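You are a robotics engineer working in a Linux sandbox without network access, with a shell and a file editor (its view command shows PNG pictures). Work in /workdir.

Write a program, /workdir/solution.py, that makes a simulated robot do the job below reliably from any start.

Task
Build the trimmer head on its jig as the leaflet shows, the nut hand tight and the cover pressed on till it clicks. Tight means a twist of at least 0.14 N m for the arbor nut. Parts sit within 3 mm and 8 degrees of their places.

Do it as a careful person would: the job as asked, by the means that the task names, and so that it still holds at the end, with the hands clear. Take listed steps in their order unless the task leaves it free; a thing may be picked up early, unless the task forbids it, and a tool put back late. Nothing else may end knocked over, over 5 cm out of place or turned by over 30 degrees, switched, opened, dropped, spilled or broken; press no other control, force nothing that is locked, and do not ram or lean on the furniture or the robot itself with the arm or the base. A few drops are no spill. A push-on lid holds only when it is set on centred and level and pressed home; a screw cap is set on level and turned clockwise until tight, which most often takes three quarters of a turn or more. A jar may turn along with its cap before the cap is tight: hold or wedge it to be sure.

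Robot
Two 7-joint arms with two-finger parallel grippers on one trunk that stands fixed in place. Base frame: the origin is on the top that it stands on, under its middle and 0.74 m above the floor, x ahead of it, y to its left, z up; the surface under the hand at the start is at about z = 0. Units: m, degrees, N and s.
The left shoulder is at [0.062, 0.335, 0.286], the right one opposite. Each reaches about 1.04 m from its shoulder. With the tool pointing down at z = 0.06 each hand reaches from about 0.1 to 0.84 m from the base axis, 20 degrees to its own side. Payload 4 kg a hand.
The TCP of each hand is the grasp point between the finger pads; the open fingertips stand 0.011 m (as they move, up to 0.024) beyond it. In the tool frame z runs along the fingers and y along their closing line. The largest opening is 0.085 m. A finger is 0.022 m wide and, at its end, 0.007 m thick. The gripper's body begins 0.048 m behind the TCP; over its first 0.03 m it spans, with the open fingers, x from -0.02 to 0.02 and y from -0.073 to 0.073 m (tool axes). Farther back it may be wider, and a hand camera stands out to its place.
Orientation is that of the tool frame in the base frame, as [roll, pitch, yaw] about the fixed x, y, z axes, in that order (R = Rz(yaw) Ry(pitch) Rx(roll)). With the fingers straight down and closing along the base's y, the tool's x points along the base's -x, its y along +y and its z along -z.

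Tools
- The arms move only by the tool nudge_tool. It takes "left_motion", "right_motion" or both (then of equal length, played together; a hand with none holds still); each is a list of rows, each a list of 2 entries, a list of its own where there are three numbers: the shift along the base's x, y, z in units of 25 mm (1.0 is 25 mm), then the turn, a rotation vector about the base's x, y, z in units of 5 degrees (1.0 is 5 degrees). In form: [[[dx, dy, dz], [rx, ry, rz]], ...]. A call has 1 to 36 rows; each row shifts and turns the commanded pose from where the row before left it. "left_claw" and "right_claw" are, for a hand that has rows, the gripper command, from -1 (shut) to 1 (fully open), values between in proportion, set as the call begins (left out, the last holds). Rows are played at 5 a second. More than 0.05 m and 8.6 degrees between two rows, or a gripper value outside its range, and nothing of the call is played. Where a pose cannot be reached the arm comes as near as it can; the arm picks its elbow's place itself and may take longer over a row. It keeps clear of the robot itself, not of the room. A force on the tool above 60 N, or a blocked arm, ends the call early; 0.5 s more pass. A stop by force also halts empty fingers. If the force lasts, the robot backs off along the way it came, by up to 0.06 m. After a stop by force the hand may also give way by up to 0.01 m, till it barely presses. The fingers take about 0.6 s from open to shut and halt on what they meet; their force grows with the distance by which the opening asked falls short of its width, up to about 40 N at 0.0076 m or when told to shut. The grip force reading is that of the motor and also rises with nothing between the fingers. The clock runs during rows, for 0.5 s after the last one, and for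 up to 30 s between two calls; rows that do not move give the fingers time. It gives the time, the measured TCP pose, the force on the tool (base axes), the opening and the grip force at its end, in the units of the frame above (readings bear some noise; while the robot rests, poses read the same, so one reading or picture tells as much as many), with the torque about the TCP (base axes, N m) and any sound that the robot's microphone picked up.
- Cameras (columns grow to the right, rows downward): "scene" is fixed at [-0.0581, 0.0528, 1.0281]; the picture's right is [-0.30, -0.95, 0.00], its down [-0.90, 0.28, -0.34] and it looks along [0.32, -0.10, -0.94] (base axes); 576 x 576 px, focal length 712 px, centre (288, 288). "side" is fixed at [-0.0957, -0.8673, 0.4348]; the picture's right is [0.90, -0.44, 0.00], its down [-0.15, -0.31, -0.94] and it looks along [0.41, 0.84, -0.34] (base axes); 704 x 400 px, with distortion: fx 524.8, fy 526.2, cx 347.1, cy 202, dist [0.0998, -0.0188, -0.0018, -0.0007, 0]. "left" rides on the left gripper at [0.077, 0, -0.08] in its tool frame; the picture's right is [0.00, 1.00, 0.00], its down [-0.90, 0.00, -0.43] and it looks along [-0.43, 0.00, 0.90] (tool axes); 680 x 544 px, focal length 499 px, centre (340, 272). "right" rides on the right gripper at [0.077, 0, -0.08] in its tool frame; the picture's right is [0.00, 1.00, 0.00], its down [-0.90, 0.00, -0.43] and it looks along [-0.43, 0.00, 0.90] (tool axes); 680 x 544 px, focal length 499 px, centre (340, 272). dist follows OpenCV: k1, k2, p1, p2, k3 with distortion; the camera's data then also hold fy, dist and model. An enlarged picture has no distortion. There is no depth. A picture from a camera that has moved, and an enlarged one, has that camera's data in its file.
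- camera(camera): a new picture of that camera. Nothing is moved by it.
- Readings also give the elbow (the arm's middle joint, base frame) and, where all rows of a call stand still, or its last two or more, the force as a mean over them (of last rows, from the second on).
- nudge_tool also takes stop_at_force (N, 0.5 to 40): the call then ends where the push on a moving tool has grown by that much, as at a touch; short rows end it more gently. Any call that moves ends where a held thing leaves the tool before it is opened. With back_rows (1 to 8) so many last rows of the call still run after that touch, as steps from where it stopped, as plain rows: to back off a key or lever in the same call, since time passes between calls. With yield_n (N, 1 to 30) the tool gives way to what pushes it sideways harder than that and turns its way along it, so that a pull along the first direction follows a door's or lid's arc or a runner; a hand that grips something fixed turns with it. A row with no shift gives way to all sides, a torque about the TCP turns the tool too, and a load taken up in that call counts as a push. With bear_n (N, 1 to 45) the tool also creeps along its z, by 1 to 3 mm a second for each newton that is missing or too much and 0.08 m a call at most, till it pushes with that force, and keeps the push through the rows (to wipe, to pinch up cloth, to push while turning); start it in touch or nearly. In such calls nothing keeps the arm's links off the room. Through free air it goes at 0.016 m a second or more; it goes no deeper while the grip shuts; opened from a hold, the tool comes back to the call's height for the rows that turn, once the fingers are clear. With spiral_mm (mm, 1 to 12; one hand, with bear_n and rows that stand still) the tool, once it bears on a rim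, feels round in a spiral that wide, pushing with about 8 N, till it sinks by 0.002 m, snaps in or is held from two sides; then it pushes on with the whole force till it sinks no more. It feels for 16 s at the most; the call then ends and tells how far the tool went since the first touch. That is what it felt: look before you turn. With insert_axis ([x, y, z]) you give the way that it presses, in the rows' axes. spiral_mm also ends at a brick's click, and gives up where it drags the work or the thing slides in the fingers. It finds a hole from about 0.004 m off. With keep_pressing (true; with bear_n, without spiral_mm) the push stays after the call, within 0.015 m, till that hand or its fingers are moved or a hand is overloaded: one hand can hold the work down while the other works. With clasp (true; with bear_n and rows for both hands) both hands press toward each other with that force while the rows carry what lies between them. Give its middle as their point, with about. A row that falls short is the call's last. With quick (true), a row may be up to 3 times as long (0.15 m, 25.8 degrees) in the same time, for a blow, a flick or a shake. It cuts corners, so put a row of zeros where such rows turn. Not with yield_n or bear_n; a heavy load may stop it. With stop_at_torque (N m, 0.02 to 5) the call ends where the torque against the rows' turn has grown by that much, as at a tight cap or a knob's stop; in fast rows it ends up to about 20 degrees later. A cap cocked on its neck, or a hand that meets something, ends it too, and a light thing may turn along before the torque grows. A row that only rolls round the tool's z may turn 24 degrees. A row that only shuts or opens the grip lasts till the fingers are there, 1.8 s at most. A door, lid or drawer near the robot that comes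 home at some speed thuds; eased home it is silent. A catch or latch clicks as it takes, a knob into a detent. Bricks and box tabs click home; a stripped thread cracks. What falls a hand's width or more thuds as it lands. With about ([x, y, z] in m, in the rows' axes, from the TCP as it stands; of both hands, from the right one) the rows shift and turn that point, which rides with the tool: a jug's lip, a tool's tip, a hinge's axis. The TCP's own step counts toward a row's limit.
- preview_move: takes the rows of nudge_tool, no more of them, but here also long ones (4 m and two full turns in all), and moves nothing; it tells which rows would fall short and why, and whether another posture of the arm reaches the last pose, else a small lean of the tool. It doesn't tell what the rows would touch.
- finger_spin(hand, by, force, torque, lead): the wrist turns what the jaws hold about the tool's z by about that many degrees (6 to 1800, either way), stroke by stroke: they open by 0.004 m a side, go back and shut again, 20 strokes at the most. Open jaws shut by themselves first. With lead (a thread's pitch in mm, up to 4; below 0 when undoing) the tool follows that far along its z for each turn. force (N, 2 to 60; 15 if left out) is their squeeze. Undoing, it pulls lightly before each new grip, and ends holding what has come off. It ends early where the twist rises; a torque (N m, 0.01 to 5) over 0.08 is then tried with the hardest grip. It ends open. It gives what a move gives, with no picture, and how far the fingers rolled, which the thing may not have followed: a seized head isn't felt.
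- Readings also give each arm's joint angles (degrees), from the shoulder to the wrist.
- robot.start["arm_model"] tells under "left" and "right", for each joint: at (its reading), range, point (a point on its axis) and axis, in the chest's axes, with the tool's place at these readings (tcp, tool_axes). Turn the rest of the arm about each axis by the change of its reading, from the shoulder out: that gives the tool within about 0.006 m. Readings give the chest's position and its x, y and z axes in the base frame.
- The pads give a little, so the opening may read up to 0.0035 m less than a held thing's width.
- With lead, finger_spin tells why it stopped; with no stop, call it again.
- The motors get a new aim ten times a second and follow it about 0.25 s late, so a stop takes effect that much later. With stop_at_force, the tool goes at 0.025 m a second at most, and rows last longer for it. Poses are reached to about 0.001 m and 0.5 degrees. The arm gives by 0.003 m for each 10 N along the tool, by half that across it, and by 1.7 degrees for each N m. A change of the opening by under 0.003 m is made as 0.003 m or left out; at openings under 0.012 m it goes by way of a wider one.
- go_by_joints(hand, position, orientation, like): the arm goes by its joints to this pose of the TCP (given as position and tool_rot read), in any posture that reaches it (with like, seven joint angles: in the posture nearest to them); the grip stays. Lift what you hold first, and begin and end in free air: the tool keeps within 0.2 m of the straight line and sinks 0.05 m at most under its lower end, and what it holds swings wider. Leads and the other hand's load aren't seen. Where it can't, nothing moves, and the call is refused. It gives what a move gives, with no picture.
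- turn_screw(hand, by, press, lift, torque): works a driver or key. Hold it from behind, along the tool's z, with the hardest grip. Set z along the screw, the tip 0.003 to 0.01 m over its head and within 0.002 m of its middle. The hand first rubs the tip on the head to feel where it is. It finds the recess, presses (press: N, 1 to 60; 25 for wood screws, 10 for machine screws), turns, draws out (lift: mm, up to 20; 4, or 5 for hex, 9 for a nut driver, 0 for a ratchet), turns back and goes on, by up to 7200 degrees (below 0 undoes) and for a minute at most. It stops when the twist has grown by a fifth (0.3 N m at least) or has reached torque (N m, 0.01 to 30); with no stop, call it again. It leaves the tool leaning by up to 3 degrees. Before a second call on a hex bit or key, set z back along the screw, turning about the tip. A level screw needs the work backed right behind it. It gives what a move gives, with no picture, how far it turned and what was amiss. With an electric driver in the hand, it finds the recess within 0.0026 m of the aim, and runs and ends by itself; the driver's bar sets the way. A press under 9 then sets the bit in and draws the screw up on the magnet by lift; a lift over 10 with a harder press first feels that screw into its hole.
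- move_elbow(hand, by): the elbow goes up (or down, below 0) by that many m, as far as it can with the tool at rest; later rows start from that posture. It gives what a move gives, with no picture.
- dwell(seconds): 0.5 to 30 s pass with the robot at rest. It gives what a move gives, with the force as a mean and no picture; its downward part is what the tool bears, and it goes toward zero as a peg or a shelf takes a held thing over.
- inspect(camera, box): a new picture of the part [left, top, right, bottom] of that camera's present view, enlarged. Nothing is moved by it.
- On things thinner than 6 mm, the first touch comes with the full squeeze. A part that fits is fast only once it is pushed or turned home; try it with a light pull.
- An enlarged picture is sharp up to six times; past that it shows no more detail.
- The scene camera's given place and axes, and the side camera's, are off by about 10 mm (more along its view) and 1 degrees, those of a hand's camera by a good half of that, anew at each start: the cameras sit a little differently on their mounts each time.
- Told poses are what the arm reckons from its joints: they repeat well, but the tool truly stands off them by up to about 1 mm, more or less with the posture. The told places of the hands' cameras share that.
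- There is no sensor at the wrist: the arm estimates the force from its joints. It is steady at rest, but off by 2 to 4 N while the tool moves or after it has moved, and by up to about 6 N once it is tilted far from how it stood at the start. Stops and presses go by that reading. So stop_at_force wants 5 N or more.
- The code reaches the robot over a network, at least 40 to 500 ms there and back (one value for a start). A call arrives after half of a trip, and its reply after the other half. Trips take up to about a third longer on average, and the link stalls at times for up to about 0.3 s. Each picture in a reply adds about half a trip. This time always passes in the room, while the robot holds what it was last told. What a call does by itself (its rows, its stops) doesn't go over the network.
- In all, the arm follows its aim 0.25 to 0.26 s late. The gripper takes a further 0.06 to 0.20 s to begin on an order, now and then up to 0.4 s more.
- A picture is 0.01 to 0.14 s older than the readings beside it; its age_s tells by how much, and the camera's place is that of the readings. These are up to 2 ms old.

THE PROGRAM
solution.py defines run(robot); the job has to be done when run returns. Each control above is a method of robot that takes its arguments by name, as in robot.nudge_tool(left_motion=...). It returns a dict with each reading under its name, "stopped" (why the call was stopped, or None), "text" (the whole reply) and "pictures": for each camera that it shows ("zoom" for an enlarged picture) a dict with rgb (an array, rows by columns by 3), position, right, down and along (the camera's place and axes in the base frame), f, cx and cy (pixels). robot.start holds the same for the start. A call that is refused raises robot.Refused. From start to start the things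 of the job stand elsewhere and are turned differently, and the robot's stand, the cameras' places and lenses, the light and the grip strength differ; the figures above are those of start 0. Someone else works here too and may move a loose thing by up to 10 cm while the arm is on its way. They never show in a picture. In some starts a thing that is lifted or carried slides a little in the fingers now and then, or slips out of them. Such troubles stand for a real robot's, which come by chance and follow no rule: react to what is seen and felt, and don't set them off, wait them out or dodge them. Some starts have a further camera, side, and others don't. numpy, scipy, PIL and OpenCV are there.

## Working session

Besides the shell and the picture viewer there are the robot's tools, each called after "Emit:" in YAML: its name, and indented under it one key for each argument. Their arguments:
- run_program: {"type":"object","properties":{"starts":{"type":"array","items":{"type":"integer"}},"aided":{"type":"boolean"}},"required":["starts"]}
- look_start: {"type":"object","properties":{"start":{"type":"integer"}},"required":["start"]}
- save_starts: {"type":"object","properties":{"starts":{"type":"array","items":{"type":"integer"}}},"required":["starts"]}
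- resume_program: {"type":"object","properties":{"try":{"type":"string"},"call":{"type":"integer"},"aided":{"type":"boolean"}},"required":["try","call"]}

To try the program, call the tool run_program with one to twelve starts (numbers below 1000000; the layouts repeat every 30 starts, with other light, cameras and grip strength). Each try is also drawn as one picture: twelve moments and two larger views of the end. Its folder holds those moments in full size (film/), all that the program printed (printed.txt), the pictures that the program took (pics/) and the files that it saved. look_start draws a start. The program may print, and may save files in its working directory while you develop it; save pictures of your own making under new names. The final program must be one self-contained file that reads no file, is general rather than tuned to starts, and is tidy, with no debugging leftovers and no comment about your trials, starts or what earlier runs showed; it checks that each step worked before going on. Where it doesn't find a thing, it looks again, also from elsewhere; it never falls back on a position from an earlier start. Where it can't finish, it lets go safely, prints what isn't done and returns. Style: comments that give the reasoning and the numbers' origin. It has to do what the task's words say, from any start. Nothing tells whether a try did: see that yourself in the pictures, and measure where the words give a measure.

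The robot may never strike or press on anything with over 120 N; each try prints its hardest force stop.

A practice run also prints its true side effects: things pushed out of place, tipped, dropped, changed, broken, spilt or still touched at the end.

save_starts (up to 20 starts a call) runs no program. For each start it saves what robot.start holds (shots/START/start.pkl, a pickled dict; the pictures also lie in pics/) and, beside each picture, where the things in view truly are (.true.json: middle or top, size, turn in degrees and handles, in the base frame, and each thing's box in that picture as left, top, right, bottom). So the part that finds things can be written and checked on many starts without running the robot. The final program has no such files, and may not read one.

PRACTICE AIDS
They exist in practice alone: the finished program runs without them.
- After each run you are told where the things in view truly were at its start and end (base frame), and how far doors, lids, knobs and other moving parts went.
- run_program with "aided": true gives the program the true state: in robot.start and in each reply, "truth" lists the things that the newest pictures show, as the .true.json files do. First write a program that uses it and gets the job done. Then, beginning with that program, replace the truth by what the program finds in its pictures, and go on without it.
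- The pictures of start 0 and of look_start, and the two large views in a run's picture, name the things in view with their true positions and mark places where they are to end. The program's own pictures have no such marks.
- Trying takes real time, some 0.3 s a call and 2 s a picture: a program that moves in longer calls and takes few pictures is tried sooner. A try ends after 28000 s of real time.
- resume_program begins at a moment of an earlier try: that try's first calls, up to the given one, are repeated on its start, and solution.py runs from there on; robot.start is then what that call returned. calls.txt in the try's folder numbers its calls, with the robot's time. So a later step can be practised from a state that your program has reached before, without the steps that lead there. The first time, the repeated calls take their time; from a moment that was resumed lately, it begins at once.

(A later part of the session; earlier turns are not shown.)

```bash
cd /workdir && cat src/70_job.py
```

```text
# ---------------------------------------------------------------------------
# The job.
# ---------------------------------------------------------------------------

TOUCH = 6.0         # N; the force reading is off by up to 4 N while the arm moves
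THREAD = 7.3        # the nut drops over the stud to this far above its seat
PITCH = 1.25        # M10 fine thread
LIFT = 45.0         # enough to pass over any loose part, seen or not
TIGHT = 0.25        # N m; the 0.14 asked for, and 0.1 for the error of the arm's estimate


class Job:
    def __init__(self, robot):
        self.robot = robot
        self.arms = [Arm(robot, "left"), Arm(robot, "right")]
        self.bench = Bench([arm.shoulder for arm in self.arms])
        self.scene_correction = np.eye(4)
        self.arm = None         # the one that is at work; the other is parked
        self.held = None        # the Grasp of what it holds
        self.lost_at = []       # where the part that is due went missing, if it did
        self.before = []        # arm, pose and view of the look into the head before this step
        self.misses = []        # tool poses of grasps that have failed since the last good one

    # Moving about

    def park(self, arm, drawn_in=False):
        """Ahead of its own shoulder, and higher than the leaflet. The elbow tends outward, so the
        hand stays farther in on a side where the wall behind the jig may be."""
        jig, (x, y, z) = self.bench.jig, arm.shoulder
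        by_wall = jig is None or jig[1, 0] * np.sign(y) > 0.5
        pose = tool_pose((x + 240, 0.95 * y, z + 220) if drawn_in
                         else (x + 440, (0.7 if by_wall else 0.95) * y, z + 155), 0)
        if norm(arm.pose[:3, 3] - pose[:3, 3]) < 10:
            return
        if self.bench.leaflet is None:
            arm.move(at_height(arm.pose, 340), at_height(pose, 340), pose)
        elif not self.travel(arm, pose):
            raise Setback(f"the {arm.name} arm has no clear way back")
        arm.unwind()

    def switch_to(self, arm):
        for other in self.arms:
            if other is not arm:
                self.park(other)
        self.arm = arm

    def travel(self, arm, goal, then=(), low_first=False, **options):
        """Go to a pose by a clear way, provided that the arm can follow on through then."""
        balls = load_balls(self.held) if self.held else hand_balls(arm.opening, 0)
        for way in clear_ways(self.bench, arm, goal, balls, low_first):
            if arm.can_follow([*way, *then]):
                arm.move(*way, step=25 if self.held else 45, **options)
                return True
        return False

    # Looking

    def scene_views(self):
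        """Two views, as the arms hide other places when drawn in. That comes first if the camera
        hangs ahead of the robot."""
        ahead = self.robot.start["pictures"]["scene"]["position"][0] > 0.2
        for drawn_in in (ahead, not ahead):
            for arm in sorted(self.arms, key=lambda arm: arm is not self.arm):
                self.park(arm, drawn_in)
            yield View(self.robot.camera(camera="scene")["pictures"]["scene"],
                       self.scene_correction, partial(self.robot.inspect, camera="scene"))

    def circle(self, point, distance, spacing=25):
        """Aim a hand camera at a point from one side after another, spacing degrees apart and the
        easiest and clearest first. Yields the arm each time."""
        about = point + np.array(rectangle(-6, 6, 6, 0))

        def effort(option):
            arm, pose = option
            eye = (pose @ arm.mount)[:3, 3]
            in_sight, aslant = self.bench.unhidden(eye, about).mean(), norm(unit(eye - point)[:2])
            return arm.strain(pose) - 40 * in_sight + 20 * aslant - 10 * (arm is self.arm)

        sides = []
        for arm, pose in sorted(((arm, backed(tool_pose(point, heading, lean), distance))
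                                 for arm in self.arms for heading in range(0, 360, 30)
                                 for lean in (20, 0, -20)), key=effort):
            side = unit((pose @ arm.mount)[:3, 3] - point)
            room = room_along(self.bench.obstacles(), [pose], hand_balls(OPEN, 0)).min()
            if (room > 12 and np.isfinite(arm.strain(pose))
                    and all(side @ other < np.cos(np.radians(spacing)) for other in sides)):
                self.switch_to(arm)
                if self.travel(arm, pose, **arm.claw(OPEN)):
                    sides.append(side)
                    yield arm

    def views_of(self, points, distance, count=1):
        for point in points:
            for arm in itertools.islice(self.circle(np.array(point, float), distance, 45), count):
                yield arm.look()

    def get_bearings(self):
        """Find jig, leaflet and parts, and bring all cameras into line on the jig."""
        bench, scenes = self.bench, []
        ahead = itertools.product((350, 600), (0, 250, -250), [0])
        for view in itertools.chain(self.scene_views(), self.views_of(ahead, 370)):
            scenes += [view] if self.arm is None else []
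            bench.jig = first_seen = find_jig(view)
            if bench.jig is not None:
                break
        else:
            raise Setback("the jig is nowhere to be seen")
        bench.leaflet = find_leaflet(scenes[-1], bench.jig)
        for arm in self.arms:
            self.calibrate(arm)
        if view in scenes:
            error = frame((bench.jig - first_seen)[:3, 3])
            self.scene_correction = inv(view.told) @ error @ view.told
            bench.leaflet = error @ bench.leaflet
        for view in self.scene_views():
            bench.scan(view)
            if len(bench.loose) == len(STEPS):
                break
        bench.table = [bench.jig[:3, 3], *apply(bench.leaflet, LEAFLET_CORNERS[:2]),
                       *(part.pose[:3, 3] for part in bench.loose)]

    def calibrate(self, arm):
        """See the jig from all sides, and solve for its pose together with the camera's true
        place on the hand, which is told some 5 mm and 0.6 degrees off."""
        self.switch_to(arm)
        jig, sightings = self.bench.jig, []
        middle = jig[:3, 3] + [0, 0, 20]
        for heading, lean, distance in ((-120, 0, 120), (-40, 15, 110), (40, -15, 170),
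                                        (120, 0, 120), (80, 10, 140), (0, 0, 160)):
            pose = backed(tool_pose(middle, arm.outward(jig) + heading, lean), distance)
            if len(sightings) < 4 and self.travel(arm, pose):
                view = arm.look_at(middle, 100)
                guesses = [varied(jig, np.array([0, 0, z, 0, 0, yaw]))
                           for z in (-6, 0, 6) for yaw in range(-6, 7, 2)]
                seen, support = best_fit(view, JIG, guesses, 40, [4, 4, 6, 1, 1, 3])
                if support > 0.55:
                    sightings.append((view, seen))
        if len(sightings) < 3:
            raise Setback(f"the {arm.name} camera doesn't make out the jig")

        marks = [*rectangle(-65, 65, 65, 10), (0, 0, 67)]
        spread = np.array([6, 6, 6, 1, 1, 1, 30, 30, 10])

        def unpack(x):
            return varied(np.eye(4), x[:6]), jig @ upright(x[6], x[7], 0, x[8])

        def misses(x):
            correction, pose = unpack(x)
            return np.append([apply(view.told @ correction @ inv(view.pose) @ seen, marks)
                              - apply(pose, marks) for view, seen in sightings], 0.3 * x / spread)

        def arrange(x):
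            correction, pose = unpack(rough + x)
            return [(view, view.told @ correction, JIG, pose) for view, _ in sightings]

        rough = least_squares(misses, np.zeros(9)).x
        arm.correction, self.bench.jig = unpack(rough + adjust(arrange, spread, 1.0))

    def close_up(self, point, half):
        view = self.arm.look_at(point, half)
        view.screens += self.bench.screens()
        return view

    def examine(self, kind, point):
        """The part of this kind that lies at a point, any way up; None if there is none. Of
        thousands of poses some fit two views by chance, so a further view has to bear it out."""
        shape = kind.shape
        views = (self.close_up(point, 1.6 * shape.radius + 14)
                 for _ in self.circle(point, 55 + 1.5 * shape.radius))
        pair = list(itertools.islice(views, 2))
        poses = [pose for pose, support in (find_tumbled(pair, kind, point) if pair[1:] else ())
                 if support > kind.proof - 0.08 and self.bench.could_rest(placed(kind, pose))]
        for view in itertools.islice(views, 3 if poses else 0):
            pose = refine([*pair, view], shape, poses[0], [1, 1, 1, 3, 3, 3], 1)[0]
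            if refine([view], shape, pose, [0.5, 0.5, 0.5, 0, 0, 0], 1)[1] > kind.proof + 0.08:
                return placed(kind, pose)
        return None

    def look_into_head(self):
        """Keep a view from straight above: against the black housing, a part that falls in
        shows by the change that it makes, not by its colour."""
        self.before = [(arm, arm.pose, arm.look()) for arm in
                       itertools.islice(self.circle(apply(self.bench.jig, (0, 0, 60)), 110), 1)]

    def search_views(self):
        """At the place of a loss, into the head, from the scene camera, all round the head, under
        which a part may lie, and all over the table. Each comes with its earlier twin or None."""
        for view in self.views_of(self.lost_at, 170, count=2):
            yield view, None
        for arm, pose, before in self.before if self.lost_at else ():
            self.switch_to(arm)
            if self.travel(arm, pose, **arm.claw(OPEN)):
                yield arm.look(), before
        jig = self.bench.jig
        around = [(x, y, 0) for y in (0, 280, -280) for x in (-150, 60, -330)]
        for view in itertools.chain(self.scene_views(),
                                    self.views_of(apply(jig, [(0, 0, 30)]), 150, count=6),
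                                    self.views_of(apply(jig, around), 220, count=2)):
            yield view, None

    def search(self, kind):
        """The loose parts of a kind, once none of them is missing."""
        bench, views, tried = self.bench, self.search_views(), []

        def missing():
            return sum(part.kind is kind for part in bench.loose) < bench.still_to_fit(kind)

        while missing():
            view, before = next(views, (None, None))
            if view is None:
                self.lost_at = self.lost_at or [bench.jig[:3, 3]]
                raise Setback(f"the {kind.name} is nowhere to be seen")
            bench.scan(view)
            # What hasn't been lost, only not seen yet, is at first expected to stand.
            for point in itertools.islice(bench.traces(view, kind, before), 3 * bool(self.lost_at)):
                if missing() and all(norm(point - other) > 10 for other in tried):
                    tried.append(point)
                    bench.loose += filter(None, [self.examine(kind, point)])
        return [part for part in bench.loose if part.kind is kind]

    def lose_track(self, part):
        self.bench.loose.remove(part)
        self.lost_at = [middle_of(part)]

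    # Taking

    def stand_off(self, parts):
        """Bring a hand in line with the best grasp of one of the parts, STAND_OFF short of it."""
        def effort(grasp):
            return grasp.cost + min(6, apart(grasp.tool, grasp.arm.pose) / 20
                                    + norm(turn_between(grasp.tool, grasp.arm.pose)) / 20)

        for options in grasps_by_rank(self.bench, self.arms, parts):
            options = [grasp for grasp in options if not any(map(grasp.is_like, self.misses))]
            for _ in range(min(len(options), 20)):
                grasp = options.pop(int(np.argmin([effort(option) for option in options])))
                self.switch_to(grasp.arm)
                if self.travel(self.arm, backed(grasp.tool, STAND_OFF), then=[grasp.tool],
                               **self.arm.claw(grasp.opening)):
                    return grasp
                for other in options:   # what is much like it will hardly do better
                    other.cost += 15 * (other.arm is self.arm and other.is_like(grasp.tool))
        self.misses = []
        self.lose_track(parts[0])       # it may have been mistaken, so look again
        raise Setback(f"no hand can get at the {parts[0].kind.name}")

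    def approach(self, kind):
        """Stand off a part of this kind until a look from there finds it where the grasp was
        planned for, as someone may have moved it or its neighbours."""
        for _ in range(8):
            parts = self.search(kind)
            # One that has tumbled comes first: it may lie in the way of its twin.
            grasp = self.stand_off([part for part in parts if not on_its_foot(part.pose)] or parts)
            found = self.bench.scan(self.arm.look(), grasp.part)
            if grasp.part in self.bench.loose:      # not replaced by a new sighting
                self.lose_track(grasp.part)
            for seen in found:
                if seen.kind is kind and (moved := carried_over(self.bench, grasp, seen)):
                    return moved
        raise Setback(f"the {kind.name} is never where it was last seen")

    def take(self, kind):
        grasp = self.approach(kind)
        arm, shape, pose = grasp.arm, kind.shape, grasp.part.pose
        self.lose_track(grasp.part)
        self.misses.append(grasp.tool)
        # A last look with the fingertips 6 mm short of the part.
        short = np.clip(finger_tip(grasp.grip.width) - apply(grasp.hold, shape.hull)[:, 2].min() + 6,
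                        10, STAND_OFF)
        if arm.feel(backed(grasp.tool_for(pose), short), 2 * TOUCH, 5):
            raise Setback(f"the hand met something on its way to the {kind.name}")
        view = self.close_up(middle_of(grasp.part), 1.2 * shape.radius + 10)
        pose, support = best_fit(view, shape, [pose], 5, at_rest(view, kind, pose))
        if support < kind.proof or apart(pose, grasp.part.pose) > 3.5:
            raise Setback(f"the {kind.name} is no longer under the hand")
        tool = grasp.tool_for(pose)
        arm.settle(backed(tool, short), 1.0)
        if not arm.feel(tool, TOUCH + 3, 5):
            arm.settle(tool, 0.8)
        elif norm((tool - arm.pose)[:3, 3]) > 2:
            raise Setback(f"the hand met something on its way down to the {kind.name}")
        arm.set_jaws(0)
        if not grasp.grip.explains(arm.opening):
            raise Setback(f"the fingers shut to {arm.opening:.0f} mm, which isn't the {kind.name}")
        grasp.hold = inv(arm.pose) @ pose
        self.held, self.misses = grasp, []
        # Straight up unless that is blocked; the way that the hand came in is known to be free.
        ways = [[raised(arm.pose, LIFT)], [raised(backed(arm.pose, 3), 5), backed(arm.pose, 80)]]
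        rooms = [room_along(self.bench.obstacles(), arm.route(way, 10)[2:], load_balls(grasp)).min()
                 for way in ways]
        arm.move(*ways[int(rooms[0] < min(rooms[1], 3))], step=10)

    def holds(self):
        return self.held and self.held.grip.explains(self.arm.opening)

    def look_at_load(self):
        """Measure how the part sits in the fingers; it may have slid or swung between the pads.
        Gives the view, or None if the part can't be made out."""
        grasp, arm = self.held, self.arm
        kind = grasp.part.kind
        if not self.holds():
            raise Setback(f"the {kind.name} has left the fingers")
        view = self.close_up(apply(arm.pose @ grasp.hold, kind.shape.middle),
                             1.2 * kind.shape.radius + 14)
        hold, support = find_hold(view.within(view.told @ inv(arm.mount)), kind, grasp.hold)
        if support < kind.proof:
            return None
        grasp.hold = hold
        return view

    def let_go(self):
        """Open, and back off in one long row, which also takes up any push that was on."""
        self.held = None
        self.arm.set_jaws(self.arm.opening + 10)
        self.arm.play([self.arm.pose, backed(self.arm.pose, 44)])

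    def set_aside(self):
        """Set the held part down on open table, as near to upright as the grasp allows."""
        grasp, arm = self.held, self.arm
        self.look_at_load()
        for pose in itertools.islice(parking_spots(self.bench, grasp), 0, 60, 4):
            tool = grasp.tool_for(pose)
            if self.travel(arm, raised(tool, LIFT), then=[tool, backed(tool, 44)]):
                break
        else:
            raise Setback(f"there is no free spot for the {grasp.part.kind.name}")
        doubt = 4 if self.look_at_load() else 15
        arm.move(raised(grasp.tool_for(pose), doubt + 2), step=15)
        arm.feel(raised(grasp.tool_for(pose), -doubt / 3), TOUCH, 2)
        self.let_go()
        part = placed(grasp.part.kind, pose)
        self.bench.loose.append(part)
        if not on_its_foot(part.pose) and part.kind.flanks is ALL_ROUND:    # it may roll
            self.lose_track(part)

    # Fitting

    def line_up(self, seat):
        """Measure the held part and what it goes onto from one spot, so that the arm's own
        errors cancel. Gives the seat as the arm reckons it there."""
        bench, kind = self.bench, self.held.part.kind
        views = [self.look_at_load(), self.arm.look()]
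        if not views[0]:
            raise Setback(f"the {kind.name} can't be made out between the fingers")
        base = next((part for part in bench.fitted if part.kind.name == kind.base), None)
        shape, guess = (base.kind.shape, base.pose) if base else (JIG, bench.jig)
        for view in views:
            view.screens = [view.screens[0], (kind.shape, self.arm.pose @ self.held.hold),
                            *bench.screens(but=base or JIG)]
        seen, support = refine(views, shape, guess, [1, 1, 1, 0, 0, kind.keyed], 1.5)
        if support < 0.4:
            seen = guess
        yaw = wrap(yaw_of(seen) - yaw_of(bench.jig), 180) if kind.keyed else 0
        return upright(*seen[:2, 3], 0, yaw_of(bench.jig) + yaw) @ inv(bench.jig) @ seat

    def fit(self):
        grasp, arm = self.held, self.arm
        kind = grasp.part.kind
        self.look_at_load()
        seats = [seat @ upright(0, 0, 0, yaw) for seat in self.bench.free_seats(kind)
                 for yaw in range(0, 360, 180 if kind.keyed else 15)]
        seats.sort(key=lambda seat: arm.strain(grasp.tool_for(seat)) + apart(seat, arm.pose) / 50
                   + norm(turn_between(arm.pose, grasp.tool_for(seat))) / 20)
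        for nominal in seats[:8]:
            goal = grasp.tool_for(nominal)
            if self.travel(arm, raised(goal, kind.entry + 14), then=[goal], low_first=True):
                break
        else:
            raise Setback(f"there is no clear way to the jig with the {kind.name}")
        for _ in range(3):
            seat = self.line_up(nominal)
            arm.settle(raised(grasp.tool_for(seat), kind.entry + 3), 0.55)
            if self.screw_on(seat) if kind is NUT else self.push_home(seat):
                break
            arm.move(raised(arm.pose, 30))
            arm.move(raised(grasp.tool_for(seat), kind.entry + 14))
        else:
            raise Setback(f"the {kind.name} doesn't go home")
        self.let_go()
        self.check_seated(kind, seat)

    def gap_to(self, seat):
        return (self.arm.pose @ self.held.hold)[2, 3] - seat[2, 3]

    def lower(self, seat, free_to):
        """Lower the part till it is free_to above its seat, feeling round for the way in if it
        stands on an edge sooner. True if it got there."""
        arm, kind = self.arm, self.held.part.kind
        arm.feel(raised(self.held.tool_for(seat), -1), TOUCH, 2)
        if self.gap_to(seat) > free_to + 1.5:
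            arm.stay(3, bear_n=10, spiral_mm=3, insert_axis=[0, 0, -1])
        if not self.holds():
            raise Setback(f"the {kind.name} has left the fingers")
        return self.gap_to(seat) < free_to + 2

    def push_home(self, seat):
        """Push no harder than it takes: the cover till it clicks, the rest down to the seat."""
        arm, kind = self.arm, self.held.part.kind
        arm.heard = ""
        if not self.lower(seat, kind.snug):
            return False
        for force in (12, 25, 35, 45):
            arm.stay(7, bear_n=force)
            if kind is COVER:
                if "snap" in arm.heard or "click" in arm.heard:
                    return True
            elif force >= kind.press and self.gap_to(seat) < 1.5:
                return True
        return False

    def screw_on(self, seat):
        arm = self.arm
        if not self.lower(seat, THREAD):
            return False
        # The wrist spins about the tool's axis, so that has to be the stud's.
        centred = tool_pose(seat[:3, 3] + [0, 0, THREAD + 5 + finger_tip(self.held.grip.width)],
                            swing_and_heading(arm.pose)[1])
        if apart(arm.pose, centred) > 1.5 or norm(turn_between(arm.pose, centred)) > 2 or (
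                arm.pose[2, 3] > centred[2, 3] + 2):
            arm.set_jaws(self.held.grip.width + 8)
            arm.settle(centred, 0.7)
        for _ in range(4):
            arm.take(self.robot.finger_spin(hand=arm.name, by=1800, lead=PITCH, torque=TIGHT))
            if "torque" in (arm.reply["stopped"] or ""):
                return True
        raise Setback("the nut turns but doesn't get tight")

    def check_seated(self, kind, seat):
        """Look at the part in the head, and from two more sides if that leaves a doubt."""
        def seated(pose):
            # At its full depth a part is guided sideways; spool and knob at last by the cover.
            return abs((pose - seat)[2, 3]) < 2.5 and apart(pose, seat) < 5 and tilt_of(pose) < 6

        view = self.close_up(apply(seat, kind.shape.middle), 1.2 * kind.shape.radius + 10)
        pose, support = best_fit(view, kind.shape, [seat] if kind.keyed else spins(kind, seat), 4,
                                 [1, 1, 1, 2, 2, 5 if kind.period else 0])
        if support < kind.proof or not seated(pose):
            part = self.examine(kind, apply(seat, kind.shape.middle))
            if not part or not seated(part.pose):
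                raise Setback(f"the {kind.name} isn't seen in its seat")
            pose = part.pose
        self.bench.fitted.append(Part(kind, upright(*pose[:2, 3], seat[2, 3], yaw_of(pose))))
        self.lost_at = []

    def add(self, kind):
        for _ in range(5):      # a part on its head takes three grasps to stand it up
            self.take(kind)
            if self.held.fits:
                self.fit()
                return
            self.set_aside()
        raise Setback(f"the {kind.name} can't be gripped the way it goes in")

    # The whole

    def free_hand(self):
        """Empty the hand and bring it clear. A part that has left it is first sought below it."""
        if self.holds():
            self.set_aside()
        elif self.held:
            self.lost_at = [(*self.arm.pose[:2, 3], 20)]
            self.let_go()
        elif self.arm and room_along([TABLE, *self.bench.obstacles()], [self.arm.pose],
                                     hand_balls(self.arm.opening, 0)).min() < 40:
            self.let_go()

    def persist(self, action, attempts):
        for left in reversed(range(attempts)):
            try:
                self.free_hand()
                return action()
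            except (Setback, self.robot.Refused) as setback:
                if not left:
                    raise Setback(setback) from setback
                print(f"Trying again, as {setback}.")

    def build(self):
        self.persist(self.get_bearings, 2)
        for kind in STEPS:
            self.persist(self.look_into_head, 3)
            self.persist(partial(self.add, kind), 10)

    def withdraw(self):
        """Leave with empty hands. What can't be carried off is lowered till it rests."""
        with suppress(Setback, self.robot.Refused):
            self.free_hand()
        with suppress(Setback, self.robot.Refused):
            if self.holds():
                self.arm.feel(raised(self.arm.pose, -self.arm.pose[2, 3]), TOUCH, 5)
                self.let_go()
        for arm in sorted(self.arms, key=lambda arm: arm is not self.arm):
            with suppress(Setback, self.robot.Refused):
                self.park(arm)


def run(robot):
    job = Job(robot)
    try:
        job.build()
        print("The trimmer head is built.")
    except Setback as setback:
        left = ", ".join(kind.name for kind in STEPS[len(job.bench.fitted):])
        print(f"Stopped, as {setback}. Not fitted: {left}.")
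    finally:
        job.withdraw()
```

```bash
cd /workdir && cat src/60_plan.py src/40_find.py
```

```text
# ---------------------------------------------------------------------------
# Planning grasps and ways.
# ---------------------------------------------------------------------------

STAND_OFF = 90.0    # from this far back along the fingers the camera sees a part's neighbours
MOST_LEAN = 64.0    # beyond this the palm comes near the table
LEAST_ROOM = 0.9    # for the fingers; the arm finds its aim to about that


@dataclass
class Grasp:
    cost: float
    arm: Arm
    part: Part
    grip: Grip
    opening: float
    hold: np.ndarray    # the part's pose in the tool's frame
    fits: bool          # it can be fitted as it is held

    def tool_for(self, pose):
        return pose @ inv(self.hold)

    @property
    def tool(self):
        return self.tool_for(self.part.pose)

    def is_like(self, tool):
        return norm((self.tool - tool)[:3, 3]) < 20 and norm(turn_between(self.tool, tool)) < 35


def turns_left(kind, axes, centres, radii):
    """For each rest of a kind, the turns still needed once it is set down so, with a fraction
    added for awkwardness; 9 if the hand (axes and balls in the part's frame) can't do that.
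    The fingers may meet the table first: a part stays as it is when let go 3 mm above it."""
    ups, turns = kind.rests[0][:, 2], kind.rests[1]
    fall = np.min(kind.shape.hull @ ups.T, 0) - np.min(centres @ ups.T - radii[:, None], axis=-2)
    steep = -ups @ axes[:, 2] > np.cos(np.radians(MOST_LEAN))
    return np.where(steep & (fall < 3), turns + abs(ups @ axes[:, 1]) / 5 + fall.clip(0) / 60, 9)


def best_bite(part, grip, heading, lean, others):
    """How deep, how far off their middle and how wide open the pads best take a part from
    one direction: (cost, the tool's pose in the part's frame, opening, fits)."""
    axes, height = tool_pose((0, 0, 0), heading, lean)[:3, :3], grip.high - grip.low
    depth, shift = (a.ravel() for a in np.meshgrid(
        height / 2 - np.arange(min(height // 2 - 9, 0), height), np.arange(-12, 13, 3)))
    face = np.array([aside * toward(heading) + [0, 0, up]
                     for aside in np.linspace(-grip.breadth, grip.breadth, 5)
                     for up in np.linspace(-0.48 * height, 0.48 * height, 20)]) @ axes
    # The outermost 2 mm of a pad count only in part, since the aim may be off by that.
    inside = np.minimum(11.5 - abs(face[:, 0] - shift[:, None]), depth[:, None] - face[:, 2])
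    covered = height * np.clip(inside / 2, 0, 1).mean(1)
    depth, shift, covered = (a[covered >= grip.least] for a in (depth, shift, covered))
    origins = apply(grip.place, [0, 0, grip.low + height / 2] + grip.offset * axes[:, 1]
                    + np.outer(depth - finger_tip(grip.width), axes[:, 2])
                    + np.outer(shift, axes[:, 0]))
    axes = grip.place[:3, :3] @ axes
    x, y, z = np.moveaxis((part.kind.shape.hull - origins[:, None]) @ axes, -1, 0)
    in_line = (abs(x) < 12) & (z < finger_tip(grip.width) + 1)     # nothing there may be wider
    fits, bites = (grip.fits and lean == 0) & (shift == 0) & (depth <= height / 2), []
    for gap in (8, 4, 2) if len(origins) else ():
        opening = min(grip.width + 2 * gap, OPEN)
        centres, radii = hand_balls(opening, grip.width)
        local = origins[:, None] + centres @ axes.T
        world = apply(part.pose, local)
        free = clearance([TABLE, (part.kind.bulk, part.pose), *others], world, radii) > LEAST_ROOM
        for narrower in np.arange(grip.width, opening, 6):      # nothing else comes between
            shut, _ = hand_balls(narrower, grip.width)
            free &= clearance(others, apply(part.pose, origins[:, None] + shut @ axes.T), radii) > 0
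        free &= ~np.any(in_line & between(abs(y), grip.width / 2 + 1.5, opening / 2 + 9), axis=1)
        room = clearance(others, world + [0, 0, 5], radii)      # beside the fingers, not below
        turns = turns_left(part.kind, axes, local, 1.3 * radii).min(1)      # with room to spare
        cost = (2 * beyond(covered, min(height, 12), 99) + beyond(depth, 8, 99) / 2 + abs(shift) / 2
                + 32 / gap + 4 * beyond(room, 7, np.inf) + np.where(fits, 0, 100 + 100 * turns))
        if free.any():
            i = np.where(free, cost, np.inf).argmin()
            bites.append((cost[i], frame(origins[i], axes), opening, fits[i]))
    return min(bites, key=lambda bite: bite[0], default=None)


def grasps(bench, arms, part, grips, to_fit):
    """The ways to take a part that are in reach and touch nothing else: either those in which
    it can be fitted, or the others."""
    others, found = bench.obstacles(but=part), []
    for grip, lean in itertools.product(grips, [0] if to_fit else [*ALL_ROUND, 7, -7]):
        for heading in grip.headings:
            direction = part.pose @ grip.place @ tool_pose((0, 0, 0), heading, lean)
            tilt, slope = 180 - tilt_of(direction), abs(direction[2, 1])
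            bite = tilt < MOST_LEAN and slope < 0.75 and best_bite(part, grip, heading, lean, others)
            if not bite or bite[3] != to_fit:
                continue
            cost, tool, opening, _ = bite
            if room_to_take(bench.obstacles(), part.pose @ tool, opening, grip.width) < LEAST_ROOM:
                continue
            eye = (part.pose @ tool @ arms[0].mount)[:3, 3]
            cost += tilt / 3 + 40 * slope + 15 * (not bench.unhidden(eye, middle_of(part)[None]))
            for arm in arms:
                strain = max(arm.strain(backed(part.pose @ tool, by)) for by in (0, STAND_OFF))
                if np.isfinite(strain):
                    found.append(Grasp(cost + strain, arm, part, grip, opening, inv(tool), to_fit))
    return found


def grasps_by_rank(bench, arms, parts):
    """First the grasps to fit one of the parts, then those to move it, then mere pinches."""
    for pinch, to_fit in ((False, True), (False, False), (True, False)):
        yield [grasp for part in parts for grasp
               in grasps(bench, arms, part, pinches(part) if pinch else part.kind.grips, to_fit)]


def room_to_take(others, tool, opening, width):
    """The least room that the open hand has on its way in."""
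    way_in = [backed(tool, by) for by in np.arange(0, STAND_OFF + 1, 5)]
    return room_along(others, way_in, hand_balls(opening, width)).min()


def carried_over(bench, grasp, seen):
    """The same grasp for a new sighting of its part, if that has hardly moved."""
    kind, old = seen.kind, grasp.part
    shift, spin = middle_of(seen) - middle_of(old), turn_between(old.pose, seen.pose)
    if on_its_foot(old.pose) and on_its_foot(seen.pose):
        spin = [0, 0, wrap(spin[2], kind.period) if kind.period else 0]
    pose = varied(old.pose, np.append(shift, spin), kind.shape.middle)
    before, now = (room_to_take(bench.obstacles(but=seen), grasp.tool_for(place), grasp.opening,
                                grasp.grip.width) for place in (old.pose, pose))
    if norm(shift) > 12 or norm(spin) > 12 or now < min(5, before - 1.5) or before == 0:
        return None
    seen.pose = pose
    return replace(grasp, part=seen)


def load_balls(grasp):
    """The hand's balls together with the outline of the part that it holds."""
    centres, radii = hand_balls(grasp.grip.width, grasp.grip.width)
    hull = apply(grasp.hold, grasp.part.kind.shape.hull)
    return np.vstack([centres, hull]), np.append(radii, np.zeros(len(hull)))


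def room_along(things, poses, balls):
    return clearance(things, np.array([apply(pose, balls[0]) for pose in poses]), balls[1])


def at_height(pose, z):
    return raised(pose, max(0.0, z - pose[2, 3]))


def clear_ways(bench, arm, goal, balls, low_first=False):
    """Ways to a pose on which the balls pass everything by 12 mm, the lowest first: the less
    a part is lifted, the less harm is done if it slips."""
    things, start = bench.obstacles() + [TABLE], arm.pose
    rooms, ways = room_along(things, [start, goal], balls), []
    if rooms[1] < 3:
        return
    if low_first:
        back = unit((start[:3, 3] - goal[:3, 3]) * [1, 1, 0])
        for short in range(50, int(min(apart(start, goal), 220)), 25):
            beside = shifted(goal, short * back)
            ways.append([raised(beside, start[2, 3] - goal[2, 3]), beside, goal])
    else:
        ways.append([goal])
    top = max(start[2, 3], goal[2, 3])
    for z in sorted([top, top + 40, 220, 330]):     # over the trunk, over the leaflet
        if min(start[2, 3], goal[2, 3]) <= z <= max(top, 330):
            ways.append([at_height(start, z), at_height(goal, z), goal])
    ways.append([backed(start, 70), backed(goal, 30), goal])
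    for z in (160, 330):    # by way of the open room before the trunk
        via = tool_pose((380, 0, z), arm.outward(upright(380, 0)))
        ways.append([at_height(start, z), via, at_height(goal, z), goal])
        ways.append([via, goal])
    for way in ways:
        poses = arm.route(way, step=15)
        # Near the ends there is only as much room as the ends have.
        margins = [min(12, *(room - 1 + norm((pose - end)[:3, 3]) / 10
                             for room, end in zip(rooms, (start, goal)))) for pose in poses]
        if np.all(room_along(things, poses, balls) >= margins):
            yield way


def parking_spots(bench, grasp):
    """Poses on open table in which the held part can be set down, as near to upright as the
    grasp allows, and is easy to take again; the best first."""
    kind, arm, tool = grasp.part.kind, grasp.arm, inv(grasp.hold)
    centres, radii = balls = hand_balls(grasp.grip.width + 10, grasp.grip.width)
    turns = turns_left(kind, tool[:3, :3], apply(tool, centres), radii - 2)     # the arm gives
    axes = kind.rests[0][turns.argmin()]
    (x0, y0, _), (x1, y1, _) = np.min(bench.table, 0), np.max(bench.table, 0)
    things, spots = bench.obstacles(), []
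    for x, y in itertools.product(np.arange(x0, x1, 30.0), np.arange(y0, y1, 30.0)):
        room = clearance(things, np.array([[x, y, 10], [x, y, 60]]), kind.shape.radius)
        strain = arm.strain(tool_pose((x, y, 40), arm.outward(upright(x, y))))
        if (room < 15 or strain > 15 or bench.off_table((x, y)) > 0
                or apart(upright(x, y), grasp.part.pose) < 50):
            continue
        for yaw in range(0, 360, 30):
            pose = resting(kind.shape, turn([0, 0, yaw]) @ axes, (x, y))
            tool = grasp.tool_for(pose)
            cost = (2 * strain + beyond(room, 60, np.inf) + apart(tool, arm.pose) / 20
                    + max(arm.strain(tool), arm.strain(backed(tool, STAND_OFF)))
                    + norm(turn_between(arm.pose, tool)) / 15)
            if np.isfinite(cost):
                spots.append((cost, pose))
    # The next grasp has to be an easy one that leaves a turn less to do, at 100 for each.
    left = round(turns.min())
    for _, pose in sorted(spots, key=lambda spot: spot[0])[:200]:
        way_out = [backed(grasp.tool_for(pose), by) for by in (0, 30, 60)]
        if room_along(things, way_out, balls).min() > 12 and any(
                again.cost < (100 * left + 75 if left else 30)
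                for again in grasps(bench, [arm], placed(kind, pose), kind.grips, not left)):
            yield pose


# ---------------------------------------------------------------------------
# Finding: colour tells where to try a shape.
# ---------------------------------------------------------------------------

def tints(view):
    """Log lightness, redness and yellowness, counted from those of the tan table top in the
    same picture, which cancels exposure and colour cast."""
    smooth = cv2.GaussianBlur(view.rgb, (0, 0), 0.8).astype(np.float32)
    r, g, b = np.log(smooth + 8).transpose(2, 0, 1)
    planes = np.array([(r + g + b) / 3, r - g, g - b])
    table = (planes[0] > 3.9) & (abs(planes[1] - 0.14) < 0.12) & (abs(planes[2] - 0.31) < 0.11)
    usual = np.median(planes[:, table], axis=1) if table.mean() > 0.05 else (4.6, 0.14, 0.3)
    return planes - np.array(usual, np.float32)[:, None, None]


def sample(view, image, points):
    return cv2.remap(image.astype(np.float32), view.project(points).astype(np.float32), None,
                     cv2.INTER_LINEAR)


def changes(before, view, level):
    """Where a view differs from one taken before at nearly the same pose. Shadows and glints
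    cancel out; so do shifts of 2 pixels, and the grain."""
    pixels = np.dstack(np.meshgrid(*map(np.arange, view.rgb.shape[1::-1])))
    then, now = (np.log(cv2.GaussianBlur(image.astype(np.float32), (0, 0), 1.5) + 25) for image
                 in (sample(before, before.rgb, view.on_level(pixels, level)), view.rgb))
    near = np.ones((5, 5))
    change = beyond(now - np.median(now - then), cv2.erode(then, near), cv2.dilate(then, near))
    return np.clip(5 * change.max(2) - 0.3, 0, 1)


def blots(view, mask, radius, level):
    """Points on a level where the mask shows a round blot of this radius, the best first."""
    x, y = np.meshgrid(np.arange(-200, 1100, 2.0), np.arange(-800, 800, 2.0))   # the arms' reach
    grid = np.dstack([x, y, np.full_like(x, level)])
    size = int(0.75 * radius + 6)
    distance = 2 * np.hypot(*np.mgrid[-size:size + 1, -size:size + 1])
    disc, ring = distance <= radius, (distance > radius + 6) & (distance <= 2 * size)
    score = cv2.filter2D(sample(view, mask, grid), -1, disc / disc.sum() - ring / ring.sum())
    peaks = np.flatnonzero((score >= cv2.dilate(score, np.ones((size, size)))) & (score > 0.15))
    return grid.reshape(-1, 3)[peaks[np.argsort(-score.flat[peaks])[:150]]]


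def resting(shape, axes, place):
    """The pose with these axes in which the shape rests on the table, its middle over place."""
    x, y = np.asarray(place) - (axes @ shape.middle)[:2]
    return frame((x, y, -np.min(shape.hull @ axes[2])), axes)


def spins(kind, pose, step=6):
    """A pose in all the turns about its own axis that look different."""
    return [pose @ upright(0, 0, 0, yaw) for yaw in np.arange(0, kind.period or 1, step)]


def best_fit(view, shape, poses, span, spread, keep=3):
    """The best pose within span mm of any of these, and its support."""
    step = max(span / 12, 0.4)
    fits = [refine([view], shape, pose, spread, 2 * step)
            for pose in sweep(view, shape, poses, span, step, keep=keep)]
    return max(fits, key=lambda fit: view.merit(shape, fit[0]), default=(poses[0], 0.0))


def at_rest(view, kind, pose):
    """How far a part at rest may be from a guess. On its foot it can only slide and turn, but
    a camera's height over it is off by about a hundredth of their distance."""
    turns = [0, 0, 10 if kind.period else 0] if on_its_foot(pose) else [2, 2, 5]
    return [3, 3, norm((view.pose - pose)[:3, 3]) / 100, *turns]


def find_jig(view):
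    for point in blots(view, blue(*tints(view)), 68, 10)[:3]:
        poses = [upright(*point[:2], 0, yaw) for yaw in range(0, 360, 6)]
        pose, support = best_fit(view, JIG, poses, 24, [5, 5, 0, 0, 0, 4], keep=8)
        if support > 0.45:      # at this distance the arbor's fine edges are lost
            return pose
    return None


def find_leaflet(view, jig):
    """The leaflet faces the jig's front from somewhere behind it. Its printed frames look
    like its edges, so the fit must also be filled with paper."""
    poses = [jig @ upright(240, 0, 0, yaw) for yaw in range(-24, 25, 3)]
    paper = white(*tints(view))
    board = [[on_leaflet(across, up) for across in range(-205, 206, 10)]
             for up in range(5, 300, 10)]
    fits = [refine([view], LEAFLET, pose, [9, 9, 0, 0, 0, 3], 6)
            for pose in sweep(view, LEAFLET, poses, 200, 4, keep=12)]
    return max(fits, key=lambda fit: fit[1] + 2 * sample(view, paper, apply(fit[0], board)).mean(),
               default=(poses[8], 0))[0]


def identify(view, kind, guess):
    """How a part of this kind would rest close to a guess, and the support for that."""
    span, spread = max(10, kind.shape.radius / 2), at_rest(view, kind, guess)
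    if not on_its_foot(guess):
        return best_fit(view, kind.shape, [guess], 6, spread)
    pose, support = best_fit(view, kind.shape, spins(kind, guess), span, spread)
    if span > 15 and kind.period:       # so coarse a sweep finds the place but not the turn
        pose, support = best_fit(view, kind.shape, spins(kind, pose), 5, spread)
    return raised(pose, -pose[2, 3]), support * (abs(pose[2, 3]) < 3 + 2 * spread[2])


def find_tumbled(views, kind, point):
    """Fits of a part that may lie any way up near a point, the best first. One view gives
    candidates, and the other tells how far along the line of sight each one is."""
    shape, span = kind.shape, 8 + 0.6 * kind.shape.radius
    spread, step = [5, 5, 5, 10, 10, 10], span / 10
    level = [turn([0, 0, yaw]) @ axes for yaw in range(0, 360, 8)
             for axes in kind.rests[0][[0, 1, -2, -1]]]
    tilted = [pose[:3, :3] for tilt in range(14, 99 if kind.two_ended else 180, 14)
              for side in np.arange(0, 360, 14 / np.sin(np.radians(tilt)))
              for pose in spins(kind, frame(axes=turn(tilt * toward(side))),
                                15 if kind.two_ended else 180)]
    fits = []
    for (view, other), all_axes in itertools.product((views, views[::-1]), (level, tilted)):
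        poses = [frame(point - axes @ shape.middle, axes) for axes in all_axes]
        for pose in sweep(view, shape, poses, span, step, view.pose[:3, :2].T, keep=6):
            pose = refine([view], shape, pose, spread, 2 * step)[0]
            sight = unit(apply(pose, shape.middle) - view.pose[:3, 3])
            pose = max((shifted(pose, by * sight) for by in np.linspace(-1.5, 1.5, 61) * span),
                       key=partial(other.merit, shape))
            fits.append(refine(views, shape, pose, spread, step))

    def merit(pose):
        return sum(view.merit(shape, pose) for view in views)

    fits.sort(key=lambda fit: -merit(fit[0]))
    fits += [refine(views, shape, max(spins(kind, pose, 3), key=merit), spread, 1)
             for pose, _ in fits[:3]]
    return sorted(fits, key=lambda fit: -merit(fit[0]))


def find_hold(view, kind, hold):
    """The pose of a held part in a view within the tool's frame, and its support. Between the
    pads it can slide and swing about their closing line. One view hardly shows a move along the
    line of sight, so of fits that are about as good, the least changed one counts."""
    shape, swing = kind.shape, 0 if kind is SPRING else 1   # its turns fit at any tilt
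    spread = [0.7, 0.7, 1, swing, 3 * swing, 2 if kind.period else 0]
    swung = [varied(hold, np.array([0, 0, slid, 0, angle, 0]), shape.middle)
             for angle in range(-28 * swing, 28 * swing + 1, 4) for slid in range(0, 13, 2)]
    fits = [refine([view], shape, guess, spread, 1.2)
            for guess in [hold, *sweep(view, shape, swung, 4, 0.5, keep=6)]]

    def merit(fit):
        shift = np.abs(apply(fit[0], shape.middle) - apply(hold, shape.middle))
        return (view.merit(shape, fit[0]) - shift @ [0.015, 0.015, 0.005]
                - 0.003 * norm(turn_between(hold, fit[0])))
    return max(fits, key=merit)


class Bench:
    """What is known to stand where."""

    def __init__(self, shoulders):
        self.robot_bulk = [(TRUNK_BULK, frame())]
        self.robot_bulk += [(ARM_BASE_BULK, upright(*shoulder[:2])) for shoulder in shoulders]
        self.jig = self.leaflet = None
        self.loose, self.fitted = [], []
        self.table = []     # places where something stood, so that there is table between them

    def surroundings(self):
        if self.leaflet is None:
            return self.robot_bulk
        # A wall may stand anywhere behind both the leaflet and the arms' bases.
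        marks = [*apply(self.leaflet, LEAFLET_CORNERS),
                 *(pose[:3, 3] + 70 * self.jig[:3, 0] for _, pose in self.robot_bulk)]
        wall = block(apply(inv(self.jig), marks)[:, 0].max() + 30, 2000, 2000, 0, 2000)
        return self.robot_bulk + [(LEAFLET_BULK, self.leaflet), ([wall], self.jig)]

    def fixtures(self):
        things = self.surroundings() + [(part.kind.bulk, part.pose) for part in self.fitted]
        if self.jig is not None:
            things += [(JIG_BULK, self.jig), *((BOLT_BULK, self.jig @ frame(at)) for at in BOLTS)]
        return things

    def obstacles(self, but=None):
        return self.fixtures() + [(part.kind.bulk, part.pose)
                                  for part in self.loose if part is not but]

    def still_to_fit(self, kind):
        return STEPS[len(self.fitted):].count(kind)

    def free_seats(self, kind):
        seats = [self.jig @ upright(0, y, z) for y, z in kind.seats]
        return [seat for seat in seats if not any(
            part.kind is kind and apart(part.pose, seat) < 10 for part in self.fitted)]

    def in_sight(self, view, points):
        """Which points nothing hides; this also rules out the leaflet's pictures of parts."""
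        return (self.unhidden(view.pose[:3, 3], points) & view.unscreened(points)
                & view.contains(view.project(points)))

    def unhidden(self, eye, points):
        rays = (eye - points) * np.minimum(1, 400 / norm(eye - points, axis=1))[:, None]
        on_rays = points[:, None] + np.linspace(0, 1, 100)[:, None] * rays[:, None]
        return clearance(self.fixtures(), on_rays, 0) > 1

    def screens(self, but=None):
        things = [(part.kind.shape, part.pose) for part in self.fitted if part is not but]
        return things if but is JIG else things + [(JIG, self.jig)]

    def sighting(self, view, guess, expected):
        """Try a guess at a part; gives by how much its support suffices, and the part. Half
        hidden things can mimic others, so what isn't expected there is looked at closely."""
        kind, half = guess.kind, 1.5 * guess.kind.shape.radius + 10
        if view.pixels_per_mm(middle_of(guess)) < 1:
            # From so far a hint will do: a hand looks again before it grips.
            pose, support = identify(view.closer(middle_of(guess), half), kind, guess.pose)
            return support - kind.proof + 0.08, Part(kind, pose)
        pose, support = identify(view, kind, guess.pose)
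        if kind.proof - 0.12 < support < (kind.proof if expected else np.inf):
            pose, support = identify(view.closer(apply(pose, kind.shape.middle), half), kind, pose)
        return support - kind.proof - (0 if expected else 0.12), Part(kind, pose)

    def scan(self, view, target=None):
        """Note the loose parts in a view, and give them. Each is sought as it was last seen,
        then upright wherever its colour shows."""
        view.screens += self.screens()
        found = []

        def missing(kind):
            return self.still_to_fit(kind) - sum(part.kind is kind for part in found)

        def vacant(point):
            return all(norm(middle_of(part) - point) > part.kind.shape.radius + 3 for part in found)

        def accept(sightings, expected):
            for surplus, part in sorted(sightings, key=lambda sighting: -sighting[0]):
                if surplus > 0 and missing(part.kind) and (expected or vacant(middle_of(part))):
                    found.append(part)

        # What has tumbled is known from close looks, which a glance in passing can't improve.
        found += [part for part in self.loose if not on_its_foot(part.pose) and part is not target]
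        accept([self.sighting(view, part, expected=True) for part in self.loose if part is target
                or part not in found and self.in_sight(view, middle_of(part)[None])], expected=True)
        planes, sightings = tints(view), []
        for kind in filter(missing, dict.fromkeys(STEPS)):
            shape, wanted = kind.shape, missing(kind)
            points = blots(view, kind.colour(*planes), shape.radius, shape.height / 2)
            points = filter(vacant, points[self.in_sight(view, points + shape.middle)])
            for x, y, _ in itertools.islice(points, wanted + 3):
                if clearance(self.fixtures(), np.array([[x, y, 5]]), 0) > 2:
                    sightings.append(self.sighting(view, Part(kind, upright(x, y)), expected=False))
                    wanted -= sightings[-1][0] > 0.2
                if not wanted:
                    break
        accept(sightings, expected=False)
        self.note(found)
        return found

    def unexplained(self, view, kind):
        """Where a kind's colour shows, less the known things that could pass for it."""
        mask = kind.colour(*tints(view)).astype(np.float32)
        alike = [apply(part.pose, part.kind.shape.hull) for part in self.loose + self.fitted
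                 if kind.colour in (part.kind.colour, steel)]
        alike += [apply(self.jig, at) + rectangle(-7, 7, 7, 0) for at in BOLTS]
        if kind.colour is steel:    # the label, the arbor and the plate's sides look grey too
            top, foot = rectangle(-62, 62, 62, 10), rectangle(-68, 68, 68, 0)
            faces = [[top[i - 1], top[i], foot[i], foot[i - 1]] for i in range(4)]
            arbor = np.vstack([arc(21, 10, 12)[0], arc(19, 67, 12)[0]])
            alike += [apply(self.jig, points) for points in (LABEL, arbor, *faces)]
        for points in alike:
            cv2.fillConvexPoly(mask, cv2.convexHull(view.project(points).astype(np.int32)), 0)
        return mask

    def traces(self, view, kind, before=None):
        """Places, on the table or on anything, where a part of this kind may lie: where the head
        differs from a view taken before, or without one, where the part's colour shows. Far from
        the work there may be other things, so only what can roll is sought there."""
        if before:
            points = blots(view, changes(before, view, 60), kind.shape.radius, 60)
            points = points[norm((points - self.jig[:3, 3])[:, :2], axis=1) < 75]
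        else:
            points = blots(view, self.unexplained(view, kind), kind.shape.radius, 10)
        for point in points:
            back = unit(view.pose[:3, 3] - point)
            ray = point + np.arange(400, -140, -2.0)[:, None] * back
            hit = np.argmax(clearance([TABLE, *self.obstacles()], ray[:, None], 0) <= 0)
            if (clearance(self.surroundings(), ray[:hit + 1], 0) > 0
                    and view.unscreened(ray[hit] + 40 * back + rectangle(-8, 8, 8, 0)).all()
                    and self.off_table(point) < (100 if kind.period else 300)):
                yield ray[hit] + back * kind.shape.height / 3

    def off_table(self, point):
        """How far a point is outside of the part of the table that is known to be there."""
        outline = cv2.convexHull(np.array(self.table, np.float32)[:, :2].copy())
        return -cv2.pointPolygonTest(outline, (float(point[0]), float(point[1])), True)

    def could_rest(self, part):
        """It neither floats, nor is sunk into something, nor is its twin seen again."""
        things, hull = [TABLE, *self.obstacles()], apply(part.pose, part.kind.shape.hull)
        around = hull[:, None, None] + 4 * np.vstack([np.eye(3), -np.eye(3)])[:, None]
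        return (clearance(things, hull, 0) < 6 and clearance(things, around, 0).any(1).all()
                and all(norm(middle_of(part) - middle_of(other)) > 6
                        for other in self.loose + self.fitted if other.kind is part.kind))

    def note(self, found):
        """New sightings replace the nearest earlier ones of their kind."""
        earlier = self.loose
        for part in found:
            same = [other for other in earlier if other.kind is part.kind]
            count = len(same) + sum(other.kind is part.kind for other in found)
            if same:
                nearest = min(same, key=lambda other: apart(other.pose, part.pose))
                if count > self.still_to_fit(part.kind) or apart(nearest.pose, part.pose) < 25:
                    earlier.remove(nearest)
        self.loose = earlier + found
```

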